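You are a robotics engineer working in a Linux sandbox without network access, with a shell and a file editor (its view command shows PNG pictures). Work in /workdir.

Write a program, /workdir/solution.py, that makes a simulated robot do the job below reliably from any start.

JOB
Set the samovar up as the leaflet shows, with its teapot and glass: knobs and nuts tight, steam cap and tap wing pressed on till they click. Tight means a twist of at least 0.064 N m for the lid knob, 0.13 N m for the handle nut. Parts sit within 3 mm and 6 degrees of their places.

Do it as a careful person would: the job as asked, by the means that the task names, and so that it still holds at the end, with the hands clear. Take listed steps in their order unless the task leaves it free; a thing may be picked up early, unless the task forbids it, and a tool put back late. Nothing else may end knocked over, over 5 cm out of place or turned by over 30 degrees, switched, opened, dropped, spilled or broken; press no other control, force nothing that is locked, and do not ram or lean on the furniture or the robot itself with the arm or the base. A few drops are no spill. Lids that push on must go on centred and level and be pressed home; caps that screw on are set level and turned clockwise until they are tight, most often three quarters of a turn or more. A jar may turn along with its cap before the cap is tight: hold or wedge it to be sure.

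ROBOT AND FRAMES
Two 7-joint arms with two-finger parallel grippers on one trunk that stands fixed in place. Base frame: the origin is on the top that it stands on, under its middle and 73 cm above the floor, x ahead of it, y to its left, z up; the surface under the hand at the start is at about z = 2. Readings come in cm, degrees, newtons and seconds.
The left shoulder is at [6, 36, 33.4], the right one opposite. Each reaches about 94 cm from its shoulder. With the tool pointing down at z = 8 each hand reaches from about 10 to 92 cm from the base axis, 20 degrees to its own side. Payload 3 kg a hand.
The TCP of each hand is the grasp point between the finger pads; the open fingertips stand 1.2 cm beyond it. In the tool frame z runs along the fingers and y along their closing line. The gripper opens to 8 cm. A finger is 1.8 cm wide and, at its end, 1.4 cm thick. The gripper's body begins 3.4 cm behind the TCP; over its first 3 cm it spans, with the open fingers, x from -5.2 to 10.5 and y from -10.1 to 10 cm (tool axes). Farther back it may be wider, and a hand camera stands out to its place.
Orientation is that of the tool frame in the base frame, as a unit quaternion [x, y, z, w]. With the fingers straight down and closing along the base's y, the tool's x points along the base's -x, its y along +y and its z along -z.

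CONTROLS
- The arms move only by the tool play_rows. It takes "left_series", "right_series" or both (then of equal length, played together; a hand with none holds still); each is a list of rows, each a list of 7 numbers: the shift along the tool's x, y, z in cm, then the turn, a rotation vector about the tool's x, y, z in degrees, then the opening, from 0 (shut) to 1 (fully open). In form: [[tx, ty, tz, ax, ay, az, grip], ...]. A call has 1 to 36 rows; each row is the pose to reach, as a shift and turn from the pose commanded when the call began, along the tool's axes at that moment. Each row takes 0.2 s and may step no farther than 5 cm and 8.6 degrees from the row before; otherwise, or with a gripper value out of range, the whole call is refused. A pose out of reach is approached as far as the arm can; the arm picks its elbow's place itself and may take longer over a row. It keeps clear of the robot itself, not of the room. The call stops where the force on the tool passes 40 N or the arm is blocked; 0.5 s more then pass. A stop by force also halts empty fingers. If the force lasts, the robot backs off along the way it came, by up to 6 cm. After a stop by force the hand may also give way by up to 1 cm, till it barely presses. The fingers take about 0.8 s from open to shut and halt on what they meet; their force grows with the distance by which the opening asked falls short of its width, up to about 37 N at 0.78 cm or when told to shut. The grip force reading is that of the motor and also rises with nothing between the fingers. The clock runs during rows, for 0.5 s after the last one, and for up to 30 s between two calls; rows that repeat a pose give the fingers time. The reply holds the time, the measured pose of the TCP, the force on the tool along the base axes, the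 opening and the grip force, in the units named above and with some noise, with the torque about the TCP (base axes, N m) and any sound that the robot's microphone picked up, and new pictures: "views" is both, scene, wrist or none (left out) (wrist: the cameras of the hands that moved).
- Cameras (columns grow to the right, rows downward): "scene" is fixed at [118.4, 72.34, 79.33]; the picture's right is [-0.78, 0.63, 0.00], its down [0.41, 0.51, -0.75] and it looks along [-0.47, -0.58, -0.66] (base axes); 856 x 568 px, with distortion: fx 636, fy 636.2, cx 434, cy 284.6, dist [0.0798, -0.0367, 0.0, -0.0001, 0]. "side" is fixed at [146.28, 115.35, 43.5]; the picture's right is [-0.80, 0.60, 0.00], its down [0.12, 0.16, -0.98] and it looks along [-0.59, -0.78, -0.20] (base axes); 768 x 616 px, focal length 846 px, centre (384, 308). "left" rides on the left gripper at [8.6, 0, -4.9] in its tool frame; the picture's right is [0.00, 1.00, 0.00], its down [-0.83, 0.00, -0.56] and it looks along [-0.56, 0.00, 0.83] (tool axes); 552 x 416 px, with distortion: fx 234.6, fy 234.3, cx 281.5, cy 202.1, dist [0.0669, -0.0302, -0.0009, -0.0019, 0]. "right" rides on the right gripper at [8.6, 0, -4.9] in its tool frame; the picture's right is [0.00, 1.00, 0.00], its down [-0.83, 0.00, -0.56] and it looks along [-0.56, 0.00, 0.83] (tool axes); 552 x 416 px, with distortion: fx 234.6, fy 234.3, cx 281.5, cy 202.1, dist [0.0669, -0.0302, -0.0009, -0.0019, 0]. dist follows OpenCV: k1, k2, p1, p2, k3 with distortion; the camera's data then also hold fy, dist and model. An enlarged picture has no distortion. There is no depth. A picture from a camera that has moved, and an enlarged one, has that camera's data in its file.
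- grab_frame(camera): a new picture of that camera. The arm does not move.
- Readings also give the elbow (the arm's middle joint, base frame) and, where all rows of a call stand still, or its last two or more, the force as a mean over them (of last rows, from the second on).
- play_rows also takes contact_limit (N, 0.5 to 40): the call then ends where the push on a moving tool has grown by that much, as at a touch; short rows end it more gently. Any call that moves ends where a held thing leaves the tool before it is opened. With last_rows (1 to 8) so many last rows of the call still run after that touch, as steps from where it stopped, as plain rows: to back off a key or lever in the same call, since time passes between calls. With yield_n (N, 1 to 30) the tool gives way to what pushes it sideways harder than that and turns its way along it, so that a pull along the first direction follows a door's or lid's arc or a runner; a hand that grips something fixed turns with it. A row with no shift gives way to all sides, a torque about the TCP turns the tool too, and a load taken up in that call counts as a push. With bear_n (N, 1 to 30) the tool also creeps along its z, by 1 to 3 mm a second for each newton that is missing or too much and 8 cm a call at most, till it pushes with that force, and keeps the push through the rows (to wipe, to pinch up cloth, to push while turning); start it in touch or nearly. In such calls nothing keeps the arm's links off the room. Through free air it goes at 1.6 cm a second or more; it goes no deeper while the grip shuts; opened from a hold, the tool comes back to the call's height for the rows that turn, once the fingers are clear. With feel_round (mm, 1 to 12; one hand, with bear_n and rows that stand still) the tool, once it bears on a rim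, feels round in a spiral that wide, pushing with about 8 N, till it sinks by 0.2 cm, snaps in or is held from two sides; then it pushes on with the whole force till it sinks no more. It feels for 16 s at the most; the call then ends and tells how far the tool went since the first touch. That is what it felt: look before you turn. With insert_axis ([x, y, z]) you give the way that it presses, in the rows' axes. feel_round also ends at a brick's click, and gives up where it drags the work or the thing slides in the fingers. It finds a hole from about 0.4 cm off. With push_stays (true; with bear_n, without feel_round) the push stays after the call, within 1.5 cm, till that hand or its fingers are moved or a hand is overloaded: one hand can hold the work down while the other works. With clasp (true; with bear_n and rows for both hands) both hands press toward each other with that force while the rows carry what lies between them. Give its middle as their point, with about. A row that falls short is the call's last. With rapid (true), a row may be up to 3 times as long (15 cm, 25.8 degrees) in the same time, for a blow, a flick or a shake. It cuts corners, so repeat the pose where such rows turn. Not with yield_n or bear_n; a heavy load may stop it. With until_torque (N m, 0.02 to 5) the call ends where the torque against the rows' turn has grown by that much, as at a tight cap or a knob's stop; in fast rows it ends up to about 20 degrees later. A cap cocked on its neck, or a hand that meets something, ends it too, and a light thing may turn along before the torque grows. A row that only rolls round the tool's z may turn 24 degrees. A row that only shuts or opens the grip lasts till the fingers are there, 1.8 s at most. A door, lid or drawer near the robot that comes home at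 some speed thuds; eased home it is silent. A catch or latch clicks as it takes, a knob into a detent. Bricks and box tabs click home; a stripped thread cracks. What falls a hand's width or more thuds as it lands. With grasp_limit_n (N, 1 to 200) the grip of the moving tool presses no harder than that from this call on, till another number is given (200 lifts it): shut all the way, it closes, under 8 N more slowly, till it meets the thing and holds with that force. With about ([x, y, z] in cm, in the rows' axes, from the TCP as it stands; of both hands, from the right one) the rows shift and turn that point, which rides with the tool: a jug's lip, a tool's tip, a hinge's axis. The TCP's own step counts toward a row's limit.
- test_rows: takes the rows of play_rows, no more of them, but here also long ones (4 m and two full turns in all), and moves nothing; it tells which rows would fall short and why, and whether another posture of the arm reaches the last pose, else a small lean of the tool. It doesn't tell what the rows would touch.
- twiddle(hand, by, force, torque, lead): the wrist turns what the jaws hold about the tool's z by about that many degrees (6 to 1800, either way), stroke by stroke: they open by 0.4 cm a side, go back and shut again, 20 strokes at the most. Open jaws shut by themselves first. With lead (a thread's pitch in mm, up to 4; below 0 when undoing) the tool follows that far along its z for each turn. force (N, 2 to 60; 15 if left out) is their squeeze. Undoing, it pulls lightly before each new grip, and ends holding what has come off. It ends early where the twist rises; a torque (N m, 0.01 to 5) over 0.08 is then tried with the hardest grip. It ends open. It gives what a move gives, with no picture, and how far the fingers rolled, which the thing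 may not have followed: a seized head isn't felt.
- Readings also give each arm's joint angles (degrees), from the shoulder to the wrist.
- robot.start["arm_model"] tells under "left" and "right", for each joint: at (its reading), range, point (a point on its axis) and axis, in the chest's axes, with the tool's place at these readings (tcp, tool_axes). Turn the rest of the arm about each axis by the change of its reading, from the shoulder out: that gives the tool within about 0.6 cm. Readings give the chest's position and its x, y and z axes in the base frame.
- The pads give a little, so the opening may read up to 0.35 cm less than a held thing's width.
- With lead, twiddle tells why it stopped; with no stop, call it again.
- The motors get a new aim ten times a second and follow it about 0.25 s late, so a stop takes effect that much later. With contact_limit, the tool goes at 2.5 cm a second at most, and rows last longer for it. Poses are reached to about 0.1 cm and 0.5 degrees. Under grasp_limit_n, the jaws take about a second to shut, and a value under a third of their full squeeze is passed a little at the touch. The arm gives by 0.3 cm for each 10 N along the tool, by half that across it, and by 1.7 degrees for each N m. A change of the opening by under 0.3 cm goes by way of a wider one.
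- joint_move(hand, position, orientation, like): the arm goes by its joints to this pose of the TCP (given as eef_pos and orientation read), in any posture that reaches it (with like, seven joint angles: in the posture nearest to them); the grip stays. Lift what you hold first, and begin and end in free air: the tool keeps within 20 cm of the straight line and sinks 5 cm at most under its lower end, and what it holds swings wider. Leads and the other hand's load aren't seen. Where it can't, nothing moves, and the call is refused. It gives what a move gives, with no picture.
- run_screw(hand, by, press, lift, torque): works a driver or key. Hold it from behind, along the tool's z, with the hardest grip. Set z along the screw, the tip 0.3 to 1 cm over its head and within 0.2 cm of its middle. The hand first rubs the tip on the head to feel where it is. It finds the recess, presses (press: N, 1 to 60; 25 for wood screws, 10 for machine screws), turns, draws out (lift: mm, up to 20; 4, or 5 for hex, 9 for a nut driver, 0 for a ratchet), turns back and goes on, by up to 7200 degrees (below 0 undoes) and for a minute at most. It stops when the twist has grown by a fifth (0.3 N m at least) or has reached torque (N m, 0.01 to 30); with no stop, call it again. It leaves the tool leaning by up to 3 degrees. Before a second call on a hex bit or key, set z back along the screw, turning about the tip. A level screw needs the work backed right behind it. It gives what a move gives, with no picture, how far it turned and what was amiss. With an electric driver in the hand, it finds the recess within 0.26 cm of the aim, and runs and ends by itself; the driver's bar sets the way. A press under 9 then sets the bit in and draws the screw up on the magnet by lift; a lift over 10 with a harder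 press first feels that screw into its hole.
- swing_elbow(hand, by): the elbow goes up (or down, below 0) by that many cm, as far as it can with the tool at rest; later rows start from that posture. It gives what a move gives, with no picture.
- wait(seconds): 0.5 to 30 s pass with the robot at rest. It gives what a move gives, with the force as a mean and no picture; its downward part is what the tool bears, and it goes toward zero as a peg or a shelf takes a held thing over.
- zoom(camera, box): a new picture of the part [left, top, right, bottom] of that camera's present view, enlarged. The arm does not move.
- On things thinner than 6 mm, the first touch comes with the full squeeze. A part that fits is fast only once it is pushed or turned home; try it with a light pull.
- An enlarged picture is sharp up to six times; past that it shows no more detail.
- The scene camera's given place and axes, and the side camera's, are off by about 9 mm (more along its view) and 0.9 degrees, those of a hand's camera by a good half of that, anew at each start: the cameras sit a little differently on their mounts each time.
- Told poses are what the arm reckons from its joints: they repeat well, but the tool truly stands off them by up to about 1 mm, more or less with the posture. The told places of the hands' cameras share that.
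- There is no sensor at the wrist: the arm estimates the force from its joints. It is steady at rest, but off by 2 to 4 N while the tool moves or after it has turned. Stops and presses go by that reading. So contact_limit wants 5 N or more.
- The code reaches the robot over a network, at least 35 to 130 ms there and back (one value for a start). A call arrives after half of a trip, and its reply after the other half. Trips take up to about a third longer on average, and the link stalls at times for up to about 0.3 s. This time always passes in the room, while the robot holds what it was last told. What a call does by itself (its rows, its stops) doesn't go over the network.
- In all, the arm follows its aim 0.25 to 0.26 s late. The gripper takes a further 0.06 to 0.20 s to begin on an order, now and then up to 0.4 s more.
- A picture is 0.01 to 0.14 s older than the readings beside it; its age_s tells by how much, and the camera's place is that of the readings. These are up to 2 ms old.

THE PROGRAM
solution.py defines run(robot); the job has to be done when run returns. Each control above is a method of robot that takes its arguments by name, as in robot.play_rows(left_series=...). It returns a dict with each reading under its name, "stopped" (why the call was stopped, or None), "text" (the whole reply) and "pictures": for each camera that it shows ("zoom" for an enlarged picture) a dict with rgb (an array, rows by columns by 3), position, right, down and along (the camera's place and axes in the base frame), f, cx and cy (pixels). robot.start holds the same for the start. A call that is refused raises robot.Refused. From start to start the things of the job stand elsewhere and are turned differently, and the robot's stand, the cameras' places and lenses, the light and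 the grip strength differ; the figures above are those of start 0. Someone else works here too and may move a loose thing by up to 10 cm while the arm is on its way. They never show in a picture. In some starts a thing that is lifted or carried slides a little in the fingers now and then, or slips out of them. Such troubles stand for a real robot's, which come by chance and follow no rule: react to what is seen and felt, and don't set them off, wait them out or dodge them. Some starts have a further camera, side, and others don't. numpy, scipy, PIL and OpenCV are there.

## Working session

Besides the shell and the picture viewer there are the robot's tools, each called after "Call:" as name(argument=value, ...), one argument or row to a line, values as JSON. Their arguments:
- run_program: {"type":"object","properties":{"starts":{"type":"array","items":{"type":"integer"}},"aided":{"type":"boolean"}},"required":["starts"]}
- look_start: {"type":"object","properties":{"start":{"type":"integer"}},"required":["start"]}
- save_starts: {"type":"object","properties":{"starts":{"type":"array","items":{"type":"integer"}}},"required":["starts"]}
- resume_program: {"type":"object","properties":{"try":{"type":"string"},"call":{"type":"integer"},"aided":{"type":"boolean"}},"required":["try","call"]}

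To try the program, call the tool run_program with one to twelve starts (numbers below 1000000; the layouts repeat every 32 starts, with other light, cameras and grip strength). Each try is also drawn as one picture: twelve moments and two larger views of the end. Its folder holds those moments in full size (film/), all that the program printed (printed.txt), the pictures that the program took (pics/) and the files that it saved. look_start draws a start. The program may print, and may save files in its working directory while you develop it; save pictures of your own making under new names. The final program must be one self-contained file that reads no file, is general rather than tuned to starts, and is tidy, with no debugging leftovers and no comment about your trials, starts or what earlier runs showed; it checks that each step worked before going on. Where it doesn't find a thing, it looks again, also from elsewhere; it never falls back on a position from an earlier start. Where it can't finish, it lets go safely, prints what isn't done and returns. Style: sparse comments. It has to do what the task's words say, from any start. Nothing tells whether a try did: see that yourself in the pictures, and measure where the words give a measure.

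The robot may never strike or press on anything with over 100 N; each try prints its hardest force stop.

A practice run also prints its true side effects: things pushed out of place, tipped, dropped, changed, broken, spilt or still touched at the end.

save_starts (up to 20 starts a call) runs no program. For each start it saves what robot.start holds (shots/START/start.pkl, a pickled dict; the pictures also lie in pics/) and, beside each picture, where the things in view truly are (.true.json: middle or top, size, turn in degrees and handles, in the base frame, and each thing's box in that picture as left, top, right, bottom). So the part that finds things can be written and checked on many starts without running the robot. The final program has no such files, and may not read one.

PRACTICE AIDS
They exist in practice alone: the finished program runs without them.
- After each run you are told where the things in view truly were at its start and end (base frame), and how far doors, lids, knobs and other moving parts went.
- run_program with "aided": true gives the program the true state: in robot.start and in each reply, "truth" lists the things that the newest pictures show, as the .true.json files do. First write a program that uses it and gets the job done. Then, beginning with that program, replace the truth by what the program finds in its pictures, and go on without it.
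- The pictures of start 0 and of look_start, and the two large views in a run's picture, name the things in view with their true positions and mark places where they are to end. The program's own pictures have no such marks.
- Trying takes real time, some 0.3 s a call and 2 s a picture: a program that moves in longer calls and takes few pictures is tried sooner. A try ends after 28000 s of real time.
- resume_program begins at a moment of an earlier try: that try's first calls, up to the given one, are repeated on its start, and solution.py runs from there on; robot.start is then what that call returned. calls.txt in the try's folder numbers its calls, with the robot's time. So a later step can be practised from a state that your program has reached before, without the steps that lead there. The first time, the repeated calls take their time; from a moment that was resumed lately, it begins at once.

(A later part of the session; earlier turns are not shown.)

```bash
cd /workdir; cat src/a_head.py src/c_parts.py src/j_cell.py
```

```text
"""Assembles the samovar, its teapot and its glass in the order of the leaflet. Units: cm, degrees, newtons."""
import collections
import contextlib
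import copy
import functools
import itertools

import cv2
import numpy as np
from scipy.spatial import ConvexHull, cKDTree
from scipy.spatial.transform import Rotation

HANDS = ("right", "left")
UP = np.array([0.0, 0.0, 1.0])
DOWN = np.diag([-1.0, 1.0, -1.0])


# ---------------------------------------------------------------- geometry

def unit(v):
    v = np.asarray(v, float)
    return v / np.maximum(np.linalg.norm(v, axis=-1, keepdims=True), 1e-9)


def dot(a, b):
    return (a * b).sum(-1)


def norm(v):
    return np.linalg.norm(v, axis=-1)


def wrap(degrees):
    return (degrees + 180) % 360 - 180


def rot(axis, degrees):
    axis = np.eye(3)["xyz".index(axis)] if isinstance(axis, str) else unit(axis)
    K, a = np.cross(np.eye(3), axis), np.radians(degrees)[..., None, None]
    return np.eye(3) + np.sin(a) * K + (1 - np.cos(a)) * (K @ K)


def rotvec(R):
    return np.degrees(Rotation.from_matrix(R).as_rotvec())


def pose(R=None, p=(0, 0, 0)):
    R = np.eye(3) if R is None else R
    T = np.zeros(np.broadcast_shapes(R.shape[:-2], np.shape(p)[:-1]) + (4, 4))
    T[..., :3, :3], T[..., :3, 3], T[..., 3, 3] = R, p, 1
    return T


def shifted(T, d):
    return pose(T[..., :3, :3], T[..., :3, 3] + d)


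def inv(T):
    return np.linalg.inv(T)


def apply(T, P):
    return np.asarray(P, float) @ T[:3, :3].T + T[:3, 3]


def angle(a, b):
    return np.degrees(np.arccos(np.clip(dot(unit(a), unit(b)), -1, 1)))


def tilt(T):
    return angle(T[:3, 2], UP)


def heading(v):
    return np.degrees(np.arctan2(v[1], v[0]))


def level(degrees):
    a = np.radians(degrees)
    return np.stack([np.cos(a), np.sin(a), np.zeros_like(a)], -1)


def align(a, b):
    """The least rotation that takes direction a to direction b."""
    axis = np.cross(a, b)
    return rot(axis if norm(axis) > 1e-9 else np.cross(a, [0.6, 0.8, 0.01]), angle(a, b))


def along_line(points, step):
    """Evenly spread points on a polyline, with its direction at each."""
    points = np.asarray(points, float)
    legs = np.diff(points, axis=0)
    ends = np.cumsum(norm(legs))
    count = max(1, round(ends[-1] / step))
    s = (np.arange(count) + 0.5) * ends[-1] / count
    i = np.searchsorted(ends, s)
    return points[i + 1] - unit(legs)[i] * (ends[i] - s)[:, None], unit(legs)[i]


def grid(*axes):
    return np.stack(np.meshgrid(*axes, indexing="ij"), -1).reshape(-1, len(axes)).astype(float)
# ---------------------------------------------------------------- the samovar's parts

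# The body's x runs along the tap, the lid's towards its vent, the teapot's and the holder's towards the handle.
ROD, TAP, RING, VENT, STUD = 10.2, 10.0, (14.0, 5.82), 4.4, 4.6

SHAPES = {
    "peg mat": Deck(
        Slab(oblong(-16, 16, -10.5, 10.5), 0, 0.8),
        turned((1.5, 0.8), (1.5, 2), at=(2.6, -5.9, 0)),
        *[turned((0.2, 0.8), (0.2, 1.6), at=(6.8, y, 0)) for y in (1.2, 7)]),
    "cup mat": Deck(
        Slab(oblong(-16, 16, -10.5, 10.5), 0, 0.8),
        Lathe([(0.65, 0.8), (1, 0.8), (1, 3), (0.65, 3)], (5.1, -7.3, 0))),
    "body": Deck(
        Slab(oblong(-8, 18, -9.5, 9.5, 3), 0, 0.6),
        Slab(oblong(-4.5, 4.5, -4.5, 4.5), 0.6, 1.8),
        turned((3.9, 1.8), (3.9, 2), (2.55, 3.1), (2.35, 4.3), (3, 5.3), (4.8, 6.4), (6.1, 8), (6.8, 10), (7, 12), (6.9, 14),
               (6.5, 15.2), (5.9, 16.1), (5.9, 16.5), (5.5, 16.5), (5.5, 16.1), (6.4, 14), (6.6, 12), (6.3, 10), (5.6, 8.2),
               (4.4, 7), (3.4, 6.6), (2.57, 6.6), (2.57, 5.8)),
        Lathe([(1.97, 5.8), (2.57, 5.8), (2.57, 8.8), (2.37, 8.8), (1.97, 8.4)]),
        Lathe([(2.22, 0.6), (2.72, 0.6), (2.72, 1.27), (2.42, 1.27), (2.22, 1.07)], (*RING, 0)),
        turned((0.8, 6.7), (1.15, 7), (1.15, 9.8), (0.82, 9.8), (0.65, 9.62), (0.65, 7.4), at=(TAP, 0, 0)),
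        Pipe([(6.2, 8.5, 0.65), (9, 8.5, 0.65)]),
        Pipe([(11, 8.5, 0.55), (11.9, 8.5, 0.55), (12.6, 8.3, 0.55), (13.05, 7.8, 0.55), (13.2, 7.1, 0.55), (13.2, 6, 0.55)]),
        Slab(oblong(-0.7, 0.7, 6.9, 11.1), 11.25, 11.75),
        Slab(oblong(-0.7, 0.7, -11.1, -6.9), 11.25, 11.75),
        *[turned((0.28, 11.75), (0.28, 16.7), (0.2, 16.8), at=(0, y, 0)) for y in (ROD, -ROD)]),
    "tube": Shape(Lathe([(1.65, 0), (1.9, 0), (1.9, 15), (1.65, 15)]), step=0.5),
    "lid": Shape(
        Lathe([(2.2, 0.8), (4.9, 0.8), (4.9, 0), (5.25, 0.3), (5.25, 0.8), (6, 0.8), (6, 1.2), (2.4, 1.2), (2.4, 2.8), (2, 2.8), (2, 1)]),
        turned((0.4, 1.2), (0.4, 1.77), (0.25, 1.9), at=(VENT, 0, 0)),
        *[turned((0.25, 1.2), (0.25, 1.94), (0.14, 2.04), at=(0, y, 0)) for y in (STUD, -STUD)],
        step=0.5),
    "cap": Shape(turned((0.42, 0.7), (0.42, 0.12), (0.54, 0), (0.85, 0), (0.85, 1.2), (0.55, 1.5))),
    "knob": Shape(turned((0.3, 0.8), (0.3, 0.12), (0.42, 0), (0.7, 0), (0.7, 0.85), (0.95, 1.1), (0.95, 2.1), (0.65, 2.4))),
    "grip": Shape(Lathe([(0.48, 0), (0.9, 0), (1.17, 1.6), (1.17, 2.4), (0.9, 4), (0.48, 4)])),
    "nut": Shape(turned((0.35, 1.1), (0.35, 0.12), (0.47, 0), (0.93, 0), (0.93, 1.4), (0.55, 1.8))),
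    "spindle": Shape(turned((0.42, 0), (0.6, 0.18), (0.6, 2.1), (0.95, 2.1), (0.95, 3.3), (0.35, 3.3), (0.35, 4), (0.25, 4.1))),
    "wing": Shape(
        turned((0.4, 0.8), (0.4, 0), (0.95, 0), (0.95, 1.2)),
        Slab([(0.65, 1.2), (1.55, 2.55), (1, 3.55), (0, 4.05), (-1, 3.55), (-1.55, 2.55), (-0.65, 1.2)], -0.25, 0.25, "yzx")),
    "crown": Shape(Lathe([(2, 0), (2.43, 0), (2.43, 1.65), (2.85, 2.9), (2.9, 3.8), (2.55, 3.8), (2.35, 3.6), (2.35, 2.9),
                          (2.05, 1.6), (1.5, 1.6), (1.5, 1.4), (2, 1.4)])),
    "teapot": Shape(
        turned((2.25, 0), (2.25, 0.6), (3.2, 0.9), (4, 2.6), (3.9, 3.7), (2.6, 6.1), (2.6, 7), (2.2, 7), (2.2, 6.1), (3.5, 3.6),
               (3.5, 2.6), (2.9, 1.3), (2.4, 1)),
        Pipe([(3.1, 5.2, 0.4), (5, 5.5, 0.4), (5.9, 5.05, 0.4), (6.2, 4.1, 0.4), (6.05, 2.9, 0.4), (5.4, 2.35, 0.4), (3.6, 2, 0.4)]),
        Pipe([(-3.7, 2.8, 0.8), (-5, 3.45, 0.65), (-5.5, 4.3, 0.55), (-6.15, 6, 0.42)]),
        step=0.5),
    "strainer": Shape(turned((1.85, 0), (2.07, 0.2), (2.07, 4.05), (2.6, 4.05), (2.6, 4.4), (1.97, 4.4), (1.82, 4.25), (1.82, 0.3))),
    "potlid": Shape(turned((1.5, 0), (1.7, 0.2), (1.7, 0.6), (2.5, 0.6), (2.5, 0.9), (1.7, 1.35), (0.55, 1.7), (0.7, 1.9),
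                           (0.7, 2.8), (0.4, 3.1))),
    "holder": Shape(
        turned((2.1, 0), (2.1, 3.2), (1.85, 3.08), (1.85, 0.52)),
        Pipe([(2.1, 2.75, 0.2), (3.4, 3.3, 0.2), (3.85, 3, 0.2), (3.95, 2.3, 0.2), (3.73, 1.6, 0.2), (3.3, 1.3, 0.2), (2.1, 1.02, 0.2)])),
    "glass": Shape(turned((1.75, 0), (1.78, 2), (1.58, 3.6), (1.62, 4.4), (2.2, 7.2)), clear=True),
}
PAIRS = ("grip", "knob", "nut")
REVERSIBLE = ("tube", "grip")

# The leaflet's steps: the part, its mate, its seat in the mate's frame, how far above the seat it meets the mate,
# the radius and height of the mouth or post that it meets, and the ways it may face in the body's frame.
Step = collections.namedtuple("Step", "name mate seat entry mouth facings", defaults=[range(0, 360, 10)])
STEPS = [
    Step("tube", "body", (0, 0, 5.8), 3.0, (2.3, 3.0)),
    Step("lid", "tube", (0, 0, 9.95), 4.3, (1.9, 5.1), (0,)),
    Step("cap", "lid", (VENT, 0, 1.2), 0.7, (0.5, 0.7)),
    *[Step("knob", "lid", (0, y, 1.2), 0.85, (0.5, 0.85)) for y in (-STUD, STUD)],
    *[Step("grip", "body", (0, y, 11.8), 5.0, (0.5, 5.0)) for y in (-ROD, ROD)],
    *[Step("nut", "body", (0, y, 15.8), 1.0, (0.9, 1.0)) for y in (-ROD, ROD)],
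    Step("spindle", "body", (TAP, 0, 7.7), 2.1, (1.0, 2.1)),
    Step("wing", "spindle", (0, 0, 3.38), 0.8, (0.9, 0.8), (0, 180)),
    Step("crown", "tube", (0, 0, 13.6), 1.4, (1.9, 1.4)),
    Step("teapot", "crown", (0, 0, 3.2), 0.6, (2.7, 0.6), (90,)),
    Step("strainer", "teapot", (0, 0, 3.0), 4.0, (2.4, 4.0)),
    Step("potlid", "strainer", (0, 0, 3.75), 0.65, (2.3, 0.65)),
    Step("holder", "body", (*RING, 0.6), 0.7, (2.6, 0.7), (90,)),
    Step("glass", "holder", (0, 0, 0.52), 2.7, (2.0, 2.7)),
]
# How far above its seat a fastener comes to rest before it is turned or pressed.
PERCH = collections.defaultdict(float, cap=0.15, wing=0.2, knob=0.33, nut=0.66)
# A thread's pitch, its length in degrees, and the twist that it is tightened to.
THREADS = {"knob": (0.08, 1080, 0.1), "nut": (0.1, 2160, 0.15)}
CLICKING = ("cap", "wing")
# The fingers reach below the strainer's brim, so it is let go this far above its seat.
LET_GO = collections.defaultdict(float, strainer=0.5)

# One finger in the tool's axes, with the face of its pad at y = 0.
FINGERTIP = [(-0.58, 0.87), (0.9, 0.87), (1.02, 0.78), (1.02, -0.78), (0.9, -0.87), (-0.58, -0.87)]
FINGER = Shape(
    Slab(FINGERTIP, 0, 0.925, "zxy"),
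    Slab(FINGERTIP, 0.925, 1.42, "zxy"),
    Slab([(0.78, -0.64), (1.51, -0.64), (2.563, -2.25), (2.563, -4.4), (1.774, -4.4), (1.774, -2.26)], -0.96, 0.96, "yzx"),
    Slab([(1.3, -2.28), (1.774, -2.28), (1.774, -4.4), (1.18, -4.4), (1.18, -2.4)], -0.96, 0.96, "yzx"))
# ---------------------------------------------------------------- moving about and looking

WORKTOP = np.array([[42.0, -60.0], [94.0, 56.0]])


class Cell:
    """Both arms at the table."""

    def __init__(self, robot):
        self.arms = [Arm(robot, hand) for hand in HANDS]
        self.scene, self.sweeps, self.home = Scene(), 0, None

    @property
    def body(self):
        return self.scene.named("body")[0]

    def travel(self, arm, goal, work=None):
        """Takes the hand to the goal, and the arm into the posture that suits the work pose near it."""
        obstacles, work, step = self.scene.obstacles(arm.load), goal if work is None else work, 3.5 if arm.load else 4.8
        posture, _ = obstacles.posture(arm, work)
        if np.isinf(_): note("no posture", work[:3, 3], posture is None)  #DBG
        if posture is None:
            posture = arm.chain.follow(arm.joints, between(arm.tool, work, np.linspace(0, 1, 12)))[-1]
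        posture = arm.chain.follow(posture, between(work, goal, np.linspace(0, 1, 4)))[-1]
        options = []
        for option in routes(arm, goal, posture, obstacles):
            options = sorted([*options, option], key=lambda o: o[0])
            if sum(o[0] <= 0 for o in options) > arm.balks:
                break
        lack, first, postures, last = options[arm.balks]
        if lack > 0: note("route fault", lack)  #DBG
        arm.balks = (arm.balks + 1) % 4
        if lack > 3:
            raise Trouble(f"the {arm.hand} arm has no clear way")
        if len(first):
            arm.reach(*first, step=step, slack=1.0)
        for q in postures:
            arm.take_posture(q)
        arm.reach(*last, step=step / (1 + lack), slack=1.0)
        arm.balks = 0

    def park(self, arm):
        rest = pose(DOWN, (42, 7 + 49 * arm.side, 42))
        if norm(arm.tool[:3, 3] - rest[:3, 3]) > 2:
            self.travel(arm, rest)

    def go(self, arm, goal, work=None):
        self.park(self.arms[arm is self.arms[0]])
        self.travel(arm, goal, work)

    def station(self, eye, points):
        """Brings a hand's camera to the eye point, facing the points. Gives that arm, or None."""
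        obstacles, options = self.scene.obstacles(), []
        for arm in self.arms:
            tools = []
            for turn, slant in itertools.product(range(0, 360, 15), (10, 18, 26, 34)):
                R = rot("z", turn) @ DOWN
                R = align(R @ rot("y", -slant) @ UP, unit(points - eye).mean(0)) @ R
                tools.append(pose(R, eye - R @ arm.mount[:3, 3]))
            for tool, q, strain in zip(tools, *arm.chain.solve(np.array(tools))):
                change = attitude(arm, tool) - attitude(arm, arm.tool)
                effort = strain + angle(tool[:3, 2], -UP) / 30 + abs(change[3]) / 400 + norm(change[:3]) / 150
                options.append((effort - arm.side * eye[1] / 25 - 6 * arm.frames(tool, points).mean(), arm, tool, q))
        for cost, arm, tool, q in sorted(options, key=lambda o: o[0]):
            if np.isfinite(cost) and obstacles.headroom(arm, tool, 2) <= 0 and obstacles.leeway(arm, tool, q) > 2:
                with contextlib.suppress(Trouble):
                    self.go(arm, tool)
                    return arm
                break
        return None

    def sweep(self):
        """Views of the whole worktop, each patch from several sides, and from other places each time."""
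        size = np.ptp(WORKTOP, axis=0) / [2, 4]
        square = grid([0, 0.5, 1], [0, 0.5, 1])
        patches = [np.c_[WORKTOP[0] + (cell + square) * size, np.full(9, TABLE + 1)] for cell in grid(range(2), range(4))]
        change = self.sweeps % 3
        eyes = [(42 + 5 * change, 15 - 5 * change, 47), (76 + 2 * change, 15 - 4 * change, 44), (76, 40 - 3 * change, 44), (42 + 6 * change, 40, 47)]
        views = []
        for side, (x, y, z) in itertools.product((-1, 1), eyes):
            near = [patch for patch in patches if abs(patch[:, 1].mean() - y * side) < 33]
            arm = self.station(np.array([x, y * side, z + 2 * change]), np.vstack(near))
            views += [arm.view(patch) for patch in near if arm]
        self.sweeps += 1
        return views

    def circle(self, centre, radius):
        """Views of one patch from all round."""
        patch = centre * [1, 1, 0] + UP * MAT + radius * level(np.arange(0, 360, 45.0))
        views = []
        for bearing in (135, 45, -45, -135):
            eyes = (centre * [1, 1, 0] + out * level(bearing) - [back, 0, 0] + UP * (z + radius)
                    for out, back, z in ((13, 0, 24), (11, 3, 32), (8, 10, 26)))
            arm = next(filter(None, (self.station(eye, patch) for eye in eyes)), None)
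            views += [arm.view(patch)] if arm else []
        return views

    def update(self, views, low, high):
        """Checks the loose things within bounds against the views and seeks the missing. Gives doubtful finds."""
        scene = self.scene
        doubted = [t for t in scene.things if t.loose and ((low < t.middle[:2]) & (t.middle[:2] < high)).all()]
        scene.things = [t for t in scene.things if t not in doubted]
        finder = Finder(scene, views, low, high)
        for names in BY_SIZE:
            kept = [t for t in doubted if t.name in names and (finder.weigh(t) if len(finder.showing(t)) > 1 else t).credit > 0.47]
            scene.things += kept
            finder.cover(kept)
            finder.search(names)
        for thing in scene.things:
            if thing.loose:
                scene.settle(thing)
        dbg_scene(self, doubted)  #DBG
        return sorted(finder.hints, key=lambda t: -t.credit)

    def survey(self):
        """Finds everything on the table."""
        views, fixed = self.sweep(), Scene()
        fixed.things += find_mats(views)
        finder = Finder(fixed, views, *WORKTOP)
        bodies = finder.guesses("body", 0, finder.spots, 3) + [finder.weigh(copy.copy(t)) for t in self.scene.named("body")]
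        fixed.things += sorted((t for t in bodies if t.credit > 0.33), key=lambda t: t.credit)[-1:]
        if len(fixed.things) < 3:
            raise Trouble("the samovar's body or a mat was not found")
        true_up(self.arms, views, fixed)
        if self.home is None:
            self.home = fixed.things[2].T
        else:
            self.scene.slide(fixed.things[2].T @ inv(self.body.T))
        self.scene.things = fixed.things + [t for t in self.scene.things if t.loose or t.fitted]
        self.scene.wall = wall = find_wall(views, fixed.things[0])
        for hint in self.update(views, (41, wall + 2), (94, wall + 120))[:5]:
            if self.scene.lacks(hint.name):
                self.look_around(hint.middle, hint.shape.radius + 4)

    def look_around(self, centre, radius):
        self.update(self.circle(centre, radius), centre[:2] - radius, centre[:2] + radius)

    def in_sight(self, arm, tool, points, *but):
        """The share of the points that the camera would see from this pose of the hand."""
        eye, seen = apply(tool, arm.mount[:3, 3]), arm.frames(tool, points)
        for shape, T in self.scene.others(arm.load, *but) + ([(arm.load.shape, tool @ arm.hold)] if arm.load else []):
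            seen &= ~shape.hides(apply(inv(T), points), apply(inv(T), eye))
        return seen.mean()

    def vantage(self, arm, hover, points, *but):
        """A pose near the hover pose that sees the points from another side, at best from straight above."""
        obstacles, eye, target = self.scene.obstacles(arm.load), apply(hover, arm.mount[:3, 3]), points.mean(0)
        over = (target - eye) * [1, 1, 0]
        best = (-np.inf, shifted(hover, 3 * UP))
        for shift in (over, 0.6 * over, *np.multiply.outer([7, 12], level(heading(over) + np.arange(0, 360, 60.0))).reshape(-1, 3)):
            tool = shifted(hover, shift)
            tool = shifted(tool, UP * max(1.5, obstacles.headroom(arm, tool, 1.2)))
            q, strain = obstacles.posture(arm, tool)
            if np.isfinite(strain) and obstacles.leeway(arm, tool, q) > 1:
                ray = apply(tool, arm.mount[:3, 3]) - target
                merit = min(angle(ray, eye - target), 25) / 10 - angle(ray, UP) / 40 - norm(ray) / 12 - strain
                best = max(best, (merit + 5 * self.in_sight(arm, tool, points, *but), tool), key=lambda option: option[0])
        return best[1]

    def approach(self, arm, hover, work, points, *but):
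        """Views of the points from the side and then from the hover pose, where the hand stays."""
        self.go(arm, self.vantage(arm, hover, points[::1 + len(points) // 24], *but))
        side = arm.view(points, 1.0)
        self.go(arm, hover, work)
        return [side, arm.view(points, 1.0)]
```

```bash
cd /workdir; cat src/g_scene.py src/f_arm.py
```

```text
# ---------------------------------------------------------------- what stands where

TABLE, MAT, TABLE_EDGE = 2.0, 2.8, 90.0
CORNERS = grid([0, 1], [0, 1], [0, 1])


class Thing:
    def __init__(self, name, T):
        self.name, self.shape, self.T = name, SHAPES[name], T
        self.fitted, self.fast, self.screwed, self.credit, self.checks = False, False, 0.0, 0.0, 0

    @property
    def middle(self):
        return apply(self.T, self.shape.middle)

    @property
    def cloud(self):
        return apply(self.T, self.shape.cloud)

    @property
    def tilt(self):
        return tilt(self.T)

    @property
    def loose(self):
        return not self.fitted and not isinstance(self.shape, Deck)

    def turn(self, R):
        self.T = pose(R @ self.T[:3, :3], self.middle - R @ self.T[:3, :3] @ self.shape.middle)


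class Scene:
    def __init__(self):
        self.things, self.wall, self.mishaps = [], -55.0, []

    def named(self, name):
        return [t for t in self.things if t.name == name]

    def lacks(self, name):
        return 1 + (name in PAIRS) - len(self.named(name))

    def taken(self, thing):
        """Whether a known thing fills the room that this one would need."""
        P = thing.middle + 0.5 * (thing.cloud - thing.middle)
        return any(t.shape.wraps(apply(inv(t.T), P)).mean() > 0.2 for t in self.things)

    def ground(self, P):
        height = np.full(np.shape(P)[:-1], TABLE)
        for thing in self.things:
            if isinstance(thing.shape, Deck):
                height[thing.shape.covers(apply(inv(thing.T), P))] = TABLE + thing.shape.sheet.high
        return height

    def room(self, P, margin=0.0):
        """How far points stay from the strip where the leaflet stands and, less the margin, from the wall and the window sill."""
        x, y, z = np.moveaxis(P, -1, 0)
        sill = np.max([75 - x, y - self.wall - 7, np.abs(z - 16.5) - 9], 0)
        leaflet = np.max([0.87 * (x - 43) + 0.5 * (z - TABLE), z - 28, 20 - x, -8 - y], 0)
        return np.min([y - self.wall - margin, sill - margin, leaflet], 0)

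    def settle(self, thing, doubt=0.5):
        """Rests a measured pose on the ground."""
        floor = self.ground(thing.cloud[thing.shape.cloud[:, 2] < 0.05])
        if thing.name in REVERSIBLE and thing.tilt > 120:
            thing.turn(rot(thing.T[:3, 1], 180))
            return self.settle(thing, doubt)
        if thing.tilt < (2 + 15 / thing.shape.radius if np.ptp(floor) == 0 else 2.5):
            thing.turn(align(thing.T[:3, 2], UP))
        drop = (thing.cloud[:, 2] - self.ground(thing.cloud)).min()
        if abs(drop) < (doubt if thing.tilt < 0.1 else 0.15):
            thing.T = shifted(thing.T, -drop * UP)

    def drop(self, thing):
        """Gives a thing that was let go the pose it will most likely come to."""
        cloud = thing.shape.cloud
        faces = ConvexHull(cloud - cloud.mean(0)).equations
        for _ in range(3):
            normals = faces[:, :3] @ thing.T[:3, :3].T
            thing.turn(align(normals[np.argmax(normals[:, 2] / faces[:, 3])], -UP))
        thing.T = shifted(thing.T, UP * (self.ground(thing.cloud) - thing.cloud[:, 2]).max())
        self.settle(thing)

    def free_spots(self, thing, near):
        """Places within easy reach that have level ground and the most room about them."""
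        left, right = sorted(t.T[1, 3] for t in self.things if "mat" in t.name)
        spots = grid(np.arange(47, 78), np.arange(left - 10, right + 12), [0])
        heights = self.ground(spots[:, None] + (thing.shape.radius + 0.5 if thing.tilt > 30 else thing.shape.foot + 0.7) * level(np.arange(0, 360, 30.0)))
        spots[:, 2] = heights[:, 0]
        P = self.obstacles(thing).tops
        P = P[P[:, 2] > MAT + 0.1][::2]
        room = (norm(spots[:, None, :2] - P[:, :2]) - 0.3 * np.minimum(P[:, 2] - TABLE, 15)).min(1)
        merit = np.minimum(room, thing.shape.radius + 7) - norm(spots - near) / 20 - np.maximum(spots[:, 0] - 70, 0) / 3
        on_tray = SHAPES["body"].covers(apply(inv(self.named("body")[0].T), spots))
        merit[(np.ptp(heights, axis=1) > 0) | on_tray | (room < thing.shape.high[1] - 0.5)] = -np.inf
        found = []
        while len(found) < 4 and np.isfinite(merit.max()):
            found.append(spots[merit.argmax()])
            merit[norm(spots - found[-1]) < 10] = -np.inf
        return found

    def slide(self, motion):
        """Moves the body with all that is fitted to it."""
        for thing in self.things:
            if thing.fitted or thing.name == "body":
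                thing.T = motion @ thing.T

    def supposing(self, motion, *gone):
        scene = copy.copy(self)
        scene.things = [t if t.loose else copy.copy(t) for t in self.things if t not in gone]
        scene.slide(motion)
        return scene

    def others(self, *but):
        return [(t.shape, t.T) for t in self.things if t not in but]

    def obstacles(self, *but):
        unseen = grid(range(45, 90, 3), range(-50, 55, 3), [20])
        return Obstacles(self, np.vstack([t.cloud for t in self.things if t not in but] + [unseen] * self.lacks("body")))


def hand_boxes(gap, sweep=0.0, wider=0.0):
    """The hand as boxes in the tool's axes (low corners, high corners) while it backs off by sweep and opens wider."""
    g, w = gap / 2, (gap + wider) / 2
    finger = [(0.9, g, w + 1.45, -0.65, 1.2), (1, g + 0.8, w + 2.1, -1.5, -0.65), (1, g + 1.15, w + 2.6, -3.4, -1.5)]
    boxes = [(-x, min(s * y0, s * y1), z0, x, max(s * y0, s * y1), z1) for x, y0, y1, z0, z1 in finger for s in (1, -1)]
    boxes += [(-2.1, -10.1, -5, 2.1, 10.1, -3.4), (-3, -10.1, -11, 3, 10.1, -5), (-5.2, -1.7, -8.1, 0, 1.7, -4.4),
              (7.6, -1.3, -8.3, 10.2, 1.3, -4.9), (0, -1.3, -10, 11, 1.3, -6), (-4.5, -4.5, -16, 4.5, 8.8, -11)]
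    return np.array(boxes)[:, :3] - UP * sweep, np.array(boxes)[:, 3:]


def box_corners(T, boxes):
    low, high = boxes
    corners = (low[:, None] + CORNERS * (high - low)[:, None]).reshape(-1, 3)
    return corners @ T[..., :3, :3].swapaxes(-1, -2) + T[..., None, :3, 3]


def box_gap(P, boxes):
    low, high = boxes
    return norm(np.maximum(np.maximum(low - P[:, None], P[:, None] - high), 0)).min(initial=5.0)


class Obstacles:
    def __init__(self, scene, points):
        self.scene, self.points, self.tree = scene, points, cKDTree(points)
        order = np.argsort(-points[:, 2])
        self.tops = points[order[np.unique(np.round(points[order, :2] / 0.5) @ [1000, 1], return_index=True)[1]]]
        self.coarse = cKDTree(points[order[np.unique(np.round(points[order] / 1.2) @ [1e6, 1000, 1], return_index=True)[1]]])

    def above_ground(self, T, boxes):
        P = box_corners(T, boxes)
        return (P[..., 2] - self.scene.ground(P)).min(-1)

    def room(self, T, boxes):
        return self.scene.room(box_corners(T, boxes)).min(-1)

    def hand_gap(self, tool, boxes):
        P = apply(inv(tool), self.points[self.tree.query_ball_point(apply(tool, [2, 0, -8]), 19)])
        return min(box_gap(P[((P > boxes[0].min(0) - 1.5) & (P < boxes[1].max(0) + 1.5)).all(1)], boxes), self.room(tool, boxes))

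    def arm_gap(self, arm, q):
        centres, radii = arm.chain.spheres(q)
        gaps = [self.coarse.query(centres, distance_upper_bound=10)[0], centres[..., 2] - MAT, self.scene.room(centres, 2) - 0.4]
        return (np.min(gaps, 0) - radii).min(-1)

    def leeway(self, arm, tool, q):
        return np.minimum(self.arm_gap(arm, q), self.room(tool, hand_boxes(8)))

    def posture(self, arm, tool):
        """The joint angles that reach a pose with the least strain and the most room, and how awkward they are."""
        q, cost = (a[0] for a in arm.chain.postures(tool[None], 2.0))
        if np.isinf(cost.min()):
            return None, np.inf
        for some in ([cost.argmin()], np.argsort(cost)[:40]):
            room = self.arm_gap(arm, q[some])
            if room[0] > 4:
                break
        cost = cost[some] + np.where(room > 0.6, 3 / np.clip(room, 0.6, 4) - 0.75, 100 - 20 * room)
        best = cost.argmin()
        return q[some][best], cost[best] if room[best] > 0.6 else np.inf

    def rise(self, T, boxes, margin):
        """How far boxes at T must go up to pass over everything."""
        corners = box_corners(T, boxes)[:, :2]
        P = self.tops[((self.tops[:, :2] > corners.min(0) - 2 * margin) & (self.tops[:, :2] < corners.max(0) + 2 * margin)).all(1)]
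        P, down = apply(inv(T), P)[:, None], -T[2, :3] + 1e-9
        t0, t1 = (boxes[0] - margin - P) / down, (boxes[1] + margin - P) / down
        enter, leave = np.minimum(t0, t1).max(-1), np.maximum(t0, t1).min(-1)
        return leave[enter < leave].max(initial=margin - self.above_ground(T, boxes))

    def headroom(self, arm, tool, margin):
        """How far the hand and its load must go up from this pose to pass over everything."""
        rise = self.rise(tool, hand_boxes(max(arm.gap, arm.opening)), margin)
        if arm.load:
            rise = max(rise, self.rise(tool @ arm.hold, np.swapaxes(arm.load.shape.boxes, 0, 1), margin))
        return rise
# ---------------------------------------------------------------- one arm with its hand and camera

class Trouble(Exception):
    """A step did not work out."""


class Moved(Trouble):
    """The samovar no longer stands where it was measured."""


SETBACKS = (Trouble, ValueError, IndexError, cv2.error)


class Arm:
    def __init__(self, robot, hand):
        self.robot, self.hand, self.readings = robot, hand, dict(robot.start)
        self.chain = Chain(hand, robot.start)
        self.side = 1 if hand == "left" else -1
        self.lens = robot.start["pictures"][hand]
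        self.mount = inv(self.tool) @ told_camera(self.lens)
        self.opening = self.gap
        self.load, self.hold, self.balks = None, None, 0

    def read(self, name):
        return np.array(self.readings[f"{self.hand}_{name}"], float)

    @property
    def tool(self):
        return pose(Rotation.from_quat(self.read("orientation")).as_matrix(), self.read("eef_pos"))

    @property
    def gap(self):
        return float(self.read("finger_gap"))

    @property
    def joints(self):
        return self.read("joint angles")

    @property
    def force(self):
        return self.read("wrist_force")

    def call(self, control, **arguments):
        try:
            reply = getattr(self.robot, control)(**arguments)
        except self.robot.Refused as refusal:
            raise Trouble(f"{control} was refused: {refusal}")
        self.readings.update(reply)
        if self.load and self.load.name in CLICKING and any(sound in str(reply.get("heard")) for sound in ("snap", "click")):
            self.load.fast = True
        dbg_call(self, control, arguments, reply)  #DBG
        return reply

    def play(self, poses, **options):
        """Goes through the poses, a row each."""
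        origin = self.tool
        for first in range(0, len(poses), 36):
            chunk = np.array(poses[first:first + 36])
            steps = inv(origin) @ chunk
            rows = np.c_[steps[:, :3, 3], rotvec(steps[:, :3, :3]), np.full(len(chunk), np.clip(self.opening / 8, 0, 1))]
            reply = self.call("play_rows", **{f"{self.hand}_series": rows.round(4).tolist()}, **options)
            origin = chunk[-1]
            if self.load and self.opening == 0 and (self.gap < 0.1 or "left the tool" in str(reply["stopped"])):
                self.lose(chunk[max(self.nearest(chunk) - 4, 0)])
            if reply["stopped"]:
                break
        return reply

    def nearest(self, poses):
        return np.abs(poses - self.tool).sum((1, 2)).argmin()

    def lose(self, tool):
        """Notes that the load has most likely fallen from this pose."""
        thing, self.load = self.load, None
        thing.T, thing.credit = tool @ self.hold, 0.0
        thing.T[2, 3] = MAT
        raise Trouble(f"the {thing.name} slipped out of the fingers")

    def move(self, *goals, step=3.0, **options):
        rows = paced([self.tool, *goals], step)
        return self.play([*rows, rows[-1]], **options)

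    def reach(self, *goals, step=3.0, slack=0.4):
        """Moves through free air, and makes sure of arriving."""
        trail = np.array([self.tool, *paced([self.tool, *goals], 1.5)])
        for path in (goals, goals[-1:]):
            stop = self.move(*path, step=step)["stopped"]
            if stop:
                break
            miss = inv(goals[-1]) @ self.tool
            if norm(miss[:3, 3]) < slack and norm(rotvec(miss[:3, :3])) < 4 * slack:
                return
            note("short", vec(miss), self.read("joint angles"))  #DBG
        self.move(*trail[self.nearest(trail)::-1][:8], step=1.5)
        raise Trouble(f"the {self.hand} arm was held up")

    def take_posture(self, q):
        tool = self.chain.tool(q)
        self.call("joint_move", hand=self.hand, position=tool[:3, 3].tolist(), like=q.tolist(),
                  orientation=Rotation.from_matrix(tool[:3, :3]).as_quat().tolist())

    def jaws(self, opening, squeeze=200):
        self.opening = opening
        return self.play([self.tool], grasp_limit_n=squeeze)

    def stroke(self, turn, goal):
        """Turns what stands between the jaws, opens them and rolls back to the goal."""
        step = inv(self.tool) @ goal
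        legs = [(0, turn, 0)] * bool(turn) + [(turn, heading(step[:3, 0]), self.opening / 8)]
        rows = np.array([(0, 0, 0, 0, 0, roll, grip) for a, b, grip in legs for roll in (*np.linspace(a, b, 2 + int(abs(b - a) / 23.5)), b)])
        rows[-1, :6] = *step[:3, 3], *rotvec(step[:3, :3])
        self.call("play_rows", **{f"{self.hand}_series": rows.round(4).tolist()})

    def frames(self, tool, points):
        """Which of the points the camera has in its picture, above the fingers."""
        x, y, z = apply(inv(tool @ self.mount), points).T
        return (np.abs(x) < 1.05 * z) & (y > -0.8 * z) & (y < 0.3 * z)

    def picture(self, points, margin):
        """An enlarged picture that frames the points."""
        lens, size = self.lens, np.array(self.lens["rgb"].shape[1::-1], float)
        points = (np.reshape(points, (-1, 1, 3)) + margin * np.r_[np.eye(3), -np.eye(3)]).reshape(-1, 3)
        rays = apply(inv(self.tool @ self.mount), points)
        rays = np.clip(rays[:, :2] / np.maximum(rays[:, 2:], 0.1), -1.2, 1.2)
        bulge = np.polyval([*lens["dist"][1::-1], 1], dot(rays, rays))
        uv = np.clip(rays * bulge[:, None] * lens["f"] + [lens["cx"], lens["cy"]], 0, size)
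        half = size / 2 * np.clip(((np.ptp(uv, axis=0) + 8) / size).max(), 1 / 6, 1)
        middle = np.clip((uv.min(0) + uv.max(0)) / 2, half, size - half)
        if half[0] > 0.45 * size[0]:
            return self.call("grab_frame", camera=self.hand)["pictures"][self.hand]
        return self.call("zoom", camera=self.hand, box=np.r_[middle - half, middle + half].round(2).tolist())["pictures"]["zoom"]

    def view(self, points, margin=0.5):
        view = View(self.picture(points, margin), self.tool @ self.mount)
        view.arm, view.tool, view.fingers = self, self.tool, fingers(self.tool, self.gap)
        view.fingers += [(self.load.shape, self.tool @ self.hold)] if self.load else []
        dbg_view(view)  #DBG
        return view

    def calibrate(self):
        """Finds how the camera sits on its mount from how it sees the fingers."""
        support = 0.0
        for opening, spread in ((8.0, 1.1), (8.0, 0.3), (3.0, 0.0)):
            if abs(self.gap - opening) > 0.1:
                self.jaws(opening)
            pair = fingers(np.eye(4), self.gap)
            clouds = [apply(self.tool @ place, FINGER.cloud) for _, place in pair]
            pictures = [self.picture(clouds, 9)] if spread > 1 else [self.picture(cloud, 0.2 + spread) for cloud in clouds]
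            views = [View(picture, self.mount) for picture in pictures]
            starts = pose(p=np.unique(spread * grid(*[[-1, 0, 1]] * 3), axis=0))
            seen, _ = best_of(fit(pair, T, views, freedom(0.1 + spread / 3), 0.2 + spread * 0.7, rounds=2) for T in starts)
            seen, support = fit(pair, seen, views, freedom(0.15, 0.5), 0.3)
            self.mount = inv(seen) @ self.mount
        return support > 0.42


def between(a, b, t):
    turn = Rotation.from_rotvec(np.multiply.outer(t, rotvec(a[:3, :3].T @ b[:3, :3])), degrees=True)
    return pose(a[:3, :3] @ turn.as_matrix(), a[:3, 3] + np.multiply.outer(t, b[:3, 3] - a[:3, 3]))


def paced(poses, step, turn=8.2):
    """Rows along a chain of poses that start and end gently."""
    poses = np.array(poses)
    legs = inv(poses[:-1]) @ poses[1:]
    lengths = np.maximum(norm(legs[:, :3, 3]) / step, norm(rotvec(legs[:, :3, :3])) / turn) + 1e-6
    ends = np.cumsum(lengths)
    weights = np.r_[0.5, np.ones(int(ends[-1])), 0.5]
    marks = np.cumsum(weights) / weights.sum() * ends[-1]
    legs = np.minimum(np.searchsorted(ends, marks), len(ends) - 1)
    return [between(poses[i], poses[i + 1], 1 - (ends[i] - s) / lengths[i]) for i, s in zip(legs, marks)]


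def backed(tool, distance):
    return tool @ pose(p=(0, 0, -distance))
```

```bash
cd /workdir; ls runs/038_start6151 | head; ls runs/038_start6151/film; cut -c1-200 runs/038_start6151/printed.txt | head -40; head -5 runs/038_start6151/calls.txt | cut -c1-300; cat dev/sheet.py
```

```text
calls.txt
film
film.png
pics
printed.txt
solution.py
00_0s.png
01_38s.png
02_119s.png
03_177s.png
04_254s.png
05_425s.png
06_593s.png
07_907s.png
08_1066s.png
09_1268s.png
10_1576s.png
11_1795s.png
the lid slipped out of the fingers; looking again
the lid slipped out of the fingers; looking again
the wing slipped out of the fingers; looking again
the wing is not where it was; looking again
The samovar is set up.
1 0.1 s grab_frame
2 0.8 s zoom
3 0.8 s zoom
4 3.4 s play_rows
5 3.5 s zoom
import sys,glob,json,cv2,numpy as np
def sheet(run,centre,rad,marks,first,last,out='/workdir/v/a.png',S=150,cols=9,maxn=45):
    tiles=[]
    for f in sorted(glob.glob(run+'/pics/*.json'),key=lambda f:int(f.split('/')[-1].split('_')[0])):
        n=int(f.split('/')[-1].split('_')[0])
        if not first<=n<=last: continue
        c=json.load(open(f)); R=np.c_[c['right'],c['down'],c['along']]
        def pr(P):
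            Q=(np.array(P,float)-c['position'])@R; r=Q[:2]/Q[2]
            if 'dist' in c: r=r*(1+c['dist'][0]*(r@r)+c['dist'][1]*(r@r)**2)
            return r*c['f']+[c['cx'],c['cy']],Q[2]
        im=cv2.imread(f[:-4]+'png'); uv,z=pr(centre)
        if z<2 or not any(0<pr(m)[0][0]<im.shape[1] and 0<pr(m)[0][1]<im.shape[0] for m in marks): continue
        k=S/2/(rad*c['f']/z); M=np.array([[k,0,S/2-k*uv[0]],[0,k,S/2-k*uv[1]]])
        t=cv2.warpAffine(im,M,(S,S),flags=cv2.INTER_AREA)
        for m in marks: cv2.circle(t,tuple((M@[*pr(m)[0],1]).astype(int).tolist()),2,(0,255,0),-1)
        cv2.putText(t,str(n),(2,12),0,.45,(0,255,255)); tiles.append(t)
    print(len(tiles))
    if len(tiles)>maxn: tiles=[tiles[i] for i in np.linspace(0,len(tiles)-1,maxn).astype(int)]
    tiles+=[0*tiles[0]]*(-len(tiles)%cols)
    cv2.imwrite(out,np.vstack([np.hstack(tiles[i:i+cols]) for i in range(0,len(tiles),cols)]))
```

```bash
cd /workdir; sed -n 405,600p runs/038_start6151/calls.txt | awk '{printf "%s:%s:%s ", $1,$2,substr($4,1,6)} END {print ""}' | fold -w 200; cat dev/hooks.py | head -120; cat dev/build.py
```

```text
405:667.2:play_r 406:667.2:zoom 407:668.7:play_r 408:671.2:play_r 409:672.4:play_r 410:674.1:play_r 411:676.2:play_r 412:676.2:zoom 413:677.8:play_r 414:677.9:zoom 415:678.5:zoom 416:679.8:play_r 417:
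680.9:play_r 418:687.7:play_r 419:689.1:play_r 420:690.0:play_r 421:691.6:play_r 422:691.6:zoom 423:693.3:play_r 424:693.3:zoom 425:698.6:play_r 426:698.7:zoom 427:700.1:play_r 428:700.1:zoom 429:701.
5:play_r 430:703.9:play_r 431:705.1:play_r 432:706.8:play_r 433:712.7:play_r 434:713.9:joint_ 435:715.0:play_r 436:716.2:play_r 437:718.4:play_r 438:719.6:play_r 439:720.6:play_r 440:722.1:play_r 441:
724.0:play_r 442:725.2:joint_ 443:727.8:play_r 444:727.8:zoom 445:729.4:play_r 446:729.5:zoom 447:730.9:play_r 448:733.5:play_r 449:734.6:play_r 450:736.4:play_r 451:738.6:play_r 452:738.7:zoom 453:74
0.4:play_r 454:740.5:zoom 455:741.1:zoom 456:742.3:play_r 457:743.4:play_r 458:750.2:play_r 459:751.5:play_r 460:752.5:play_r 461:754.0:play_r 462:754.1:zoom 463:755.8:play_r 464:755.9:zoom 465:765.8:
play_r 466:766.9:joint_ 467:768.0:play_r 468:768.1:zoom 469:769.5:play_r 470:769.6:zoom 471:771.0:play_r 472:773.6:play_r 473:774.7:play_r 474:776.5:play_r 475:777.8:play_r 476:778.7:joint_ 477:781.2:
play_r 478:782.4:play_r 479:784.5:play_r 480:785.8:play_r 481:786.8:play_r 482:788.4:play_r 483:790.8:play_r 484:790.8:zoom 485:792.5:play_r 486:792.5:zoom 487:793.9:play_r 488:796.5:play_r 489:797.7:
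play_r 490:799.4:play_r 491:804.0:play_r 492:805.2:joint_ 493:806.3:play_r 494:806.4:zoom 495:808.0:play_r 496:808.0:zoom 497:808.8:zoom 498:810.0:play_r 499:811.1:play_r 500:812.8:play_r 501:814.2:pl
ay_r 502:818.0:play_r 503:822.4:play_r 504:826.8:play_r 505:831.1:play_r 506:835.5:play_r 507:839.9:play_r 508:844.5:play_r 509:848.7:play_r 510:852.8:play_r 511:857.2:play_r 512:861.5:play_r 513:865.
7:play_r 514:870.1:play_r 515:874.6:play_r 516:878.8:play_r 517:883.1:play_r 518:887.5:play_r 519:890.5:play_r 520:904.2:twiddl 521:905.7:play_r 522:905.8:zoom 523:907.1:play_r 524:908.1:joint_ 525:90
9.7:play_r 526:909.7:zoom 527:917.2:play_r 528:918.4:joint_ 529:919.4:joint_ 530:920.6:play_r 531:920.6:zoom 532:922.0:play_r 533:922.1:zoom 534:923.6:play_r 535:925.9:play_r 536:927.3:play_r 537:929.
1:play_r 538:930.3:play_r 539:931.5:joint_ 540:932.7:joint_ 541:938.1:play_r 542:939.2:play_r 543:941.2:play_r 544:942.7:play_r 545:943.8:play_r 546:945.4:play_r 547:949.8:play_r 548:951.1:joint_ 549:
952.4:joint_ 550:958.0:play_r 551:958.0:zoom 552:959.4:play_r 553:959.5:zoom 554:960.9:play_r 555:963.3:play_r 556:964.4:play_r 557:966.2:play_r 558:969.4:play_r 559:970.6:joint_ 560:971.7:play_r 561:
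972.9:play_r 562:974.9:play_r 563:976.2:play_r 564:977.1:play_r 565:978.7:play_r 566:981.3:play_r 567:982.4:joint_ 568:987.3:play_r 569:987.4:zoom 570:988.8:play_r 571:988.8:zoom 572:990.3:play_r 573:
992.6:play_r 574:993.8:play_r 575:995.5:play_r 576:998.9:play_r 577:998.9:zoom 578:1000.8:play_r 579:1000.8:zoom 580:1001.6:zoom 581:1002.8:play_r 582:1004.0:play_r 583:1005.7:play_r 584:1007.1:play_r
 585:1010.5:play_r 586:1015.1:play_r 587:1019.2:play_r 588:1023.6:play_r 589:1027.8:play_r 590:1032.2:play_r 591:1036.5:play_r 592:1040.5:play_r 593:1044.9:play_r 594:1049.4:play_r 595:1053.6:play_r 5
96:1058.0:play_r 597:1062.1:play_r 598:1066.5:play_r 599:1070.8:play_r 600:1075.2:play_r 
# debugging hooks, appended to the source in practice builds
import os,pickle,time,sys
np.set_printoptions(precision=2,suppress=True,linewidth=200); cv2.setNumThreads(1)
G=dict(calls=0,views=0,clock=0,job=None,quiet=False,stop=None,resume=None,lazy="",only={},tries=5,minutes=22,t0=time.time())
def vec(T): return np.r_[T[:3,3],rotvec(T[:3,:3])]
def _f(a): return '%.2f'%a if isinstance(a,float) else '['+' '.join('%.2f'%x for x in a)+']' if isinstance(a,np.ndarray) else str(a)
def note(*a,views=(),things=()):
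    if G['quiet']: return
    open('log.txt','a').write('%d|%d '%(G['calls'],G['clock'])+' '.join(map(_f,a))+(' v%s'%','.join(str(v.index) for v in views) if views else '')+'\n')
    for v in views: pickle.dump(('things',v.index,[(t.name,t.T) for t in things]),open('views.pkl','ab'))
def dbg_view(v):
    v.index=G['views']; G['views']+=1; j=G['job']
    pickle.dump(('view',v.index,dict(png=cv2.imencode('.jpg',v.rgb,[1,97])[1],f=v.f,cx=v.centre[0]+.5,cy=v.centre[1]+.5,camera=v.camera,tool=v.tool,hand=v.arm.hand,fingers=[f[1] for f in v.fingers[:2]],tag=str(v.index),things=[],call=G['calls'],
        scene=[(t.name,v.tool@v.arm.hold if t is v.arm.load else t.T) for t in j.scene.things])),open('views.pkl','ab'))
def dbg_call(arm,control,args,r):
    G['calls']+=1; G['clock']=r.get('clock',G['clock']); st=r.get('stopped')
    open('joints.txt','a').write(' '.join(map(str,[G['calls'],int(arm.side),G['clock'],*arm.read('joint angles'),*arm.read('elbow'),*arm.force,arm.gap]))+'\n')
    if time.time()-G['t0']>60*G['minutes']: raise SystemExit('watchdog')
    if r.get('heard') or (st and 'as much as was asked' not in st) or 'feel_round' in args:
        x=' '.join(l for l in r['text'].split('\n') if not l.startswith(('clock','left_','right_','chest','right joints','left joints','stops so')))
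        note('  !',control,arm.tool[:3,3],x[:260] if 'feel_round' in args else '%s %s %s'%(r.get('heard'),st,r.get('fingers rolled','')))
def dbg_scene(job,old):
    note('SCENE',', '.join('%s %d (%.0f,%.0f)%s'%(t.name,100*t.credit,*t.middle[:2],' t%d'%t.tilt if t.tilt>1 else '') for t in job.scene.things if not getattr(t,'told',0)),'LACKS',[n for g in BY_SIZE for n in g if job.scene.lacks(n)],'cpu',time.process_time())
    for t in job.scene.things: t.told=1
def dbg_plan(p):
    final=p.final
    note('PLAN',p.thing.name,'seat' if final else 'stage '+_f(p.goal[:3,3])+' t%d'%angle(p.goal[:3,2],UP),p.arm.hand,'cost',p.cost,'pitch',int(p.grasp.pitch),'w',p.grasp.width,'yaw',int(attitude(p.arm,p.thing.T@p.grasp.tool)[3]),int(attitude(p.arm,p.goal@p.grasp.tool)[3]),'cpu',int(time.process_time()))
class _P(pickle.Pickler):
    def persistent_id(s,o): return 'robot' if o is G['robot'] else next((n for n in SHAPES if SHAPES[n] is o),None) if isinstance(o,Shape) else None
class _U(pickle.Unpickler):
    def persistent_load(s,n): return G['robot'] if n=='robot' else SHAPES[n]
    def find_class(s,m,n): return globals()[n] if m in('sol','dbg') else super().find_class(m,n)
def dbg_start(robot,job,left):
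    G['robot']=robot
    if robot.start['clock']>0:
        job,n,G['calls']=_U(open(G['resume'],'rb')).load(); left=STEPS[-n:]
        for a in job.arms: a.readings.update(robot.start)
    s=int(os.getcwd().split('start')[-1].split('_')[0])
    if isinstance(G['lazy'],dict): G['lazy']=G['lazy'].get(s,'')
    if s in G['only']: left=[STEPS[k] for k in G['only'][s]]
    G['job']=job; return job,left
def dbg_step(job,step):
    k=[s is step for s in STEPS].index(True)
    if G.get('k')==k or G['quiet']: return
    G['k']=k; job.arms[0].call('wait',seconds=.5); note('==== STEP',k,step.name)
    _P(open('state%d.pkl'%k,'wb')).dump((job,len(STEPS)-k,G['calls']))
    if G['stop'] is not None and k>=G['stop'] or os.path.exists('STOP') or os.path.exists('/workdir/STOP'): raise SystemExit('stop')
def dbg_end(job): note('END cpu',time.process_time())
_print=print
def print(*a,**k):
    if G['job']: note('PRINT',*a)
    _print(*a,**k)
import glob,re,sys
def raw(): return '\n\n'.join(open(f).read() for f in sorted(glob.glob('/workdir/src/*.py')))
def source(): return raw().replace('= Job(robot), list','= robot.start["clock"] or Job(robot), list')+'\n\n'+open('/workdir/dev/hooks.py').read()
def final():
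    s=raw().replace('        if not job.sweeps:  #DBG\n    ','')
    return ''.join(l for l in s.splitlines(True) if not l.rstrip().endswith('#DBG'))
if __name__=='__main__':
    if sys.argv[1:]==['final']: open('/workdir/solution.py','w').write(final())
    else:
        open('/workdir/dev/frozen/sol.py','w').write(source())
        open('/workdir/solution.py','w').write("import sys; sys.path.insert(0,'/workdir/dev/frozen')\nfrom sol import *\nG.update(%s)\n"%','.join(sys.argv[1:]))
```

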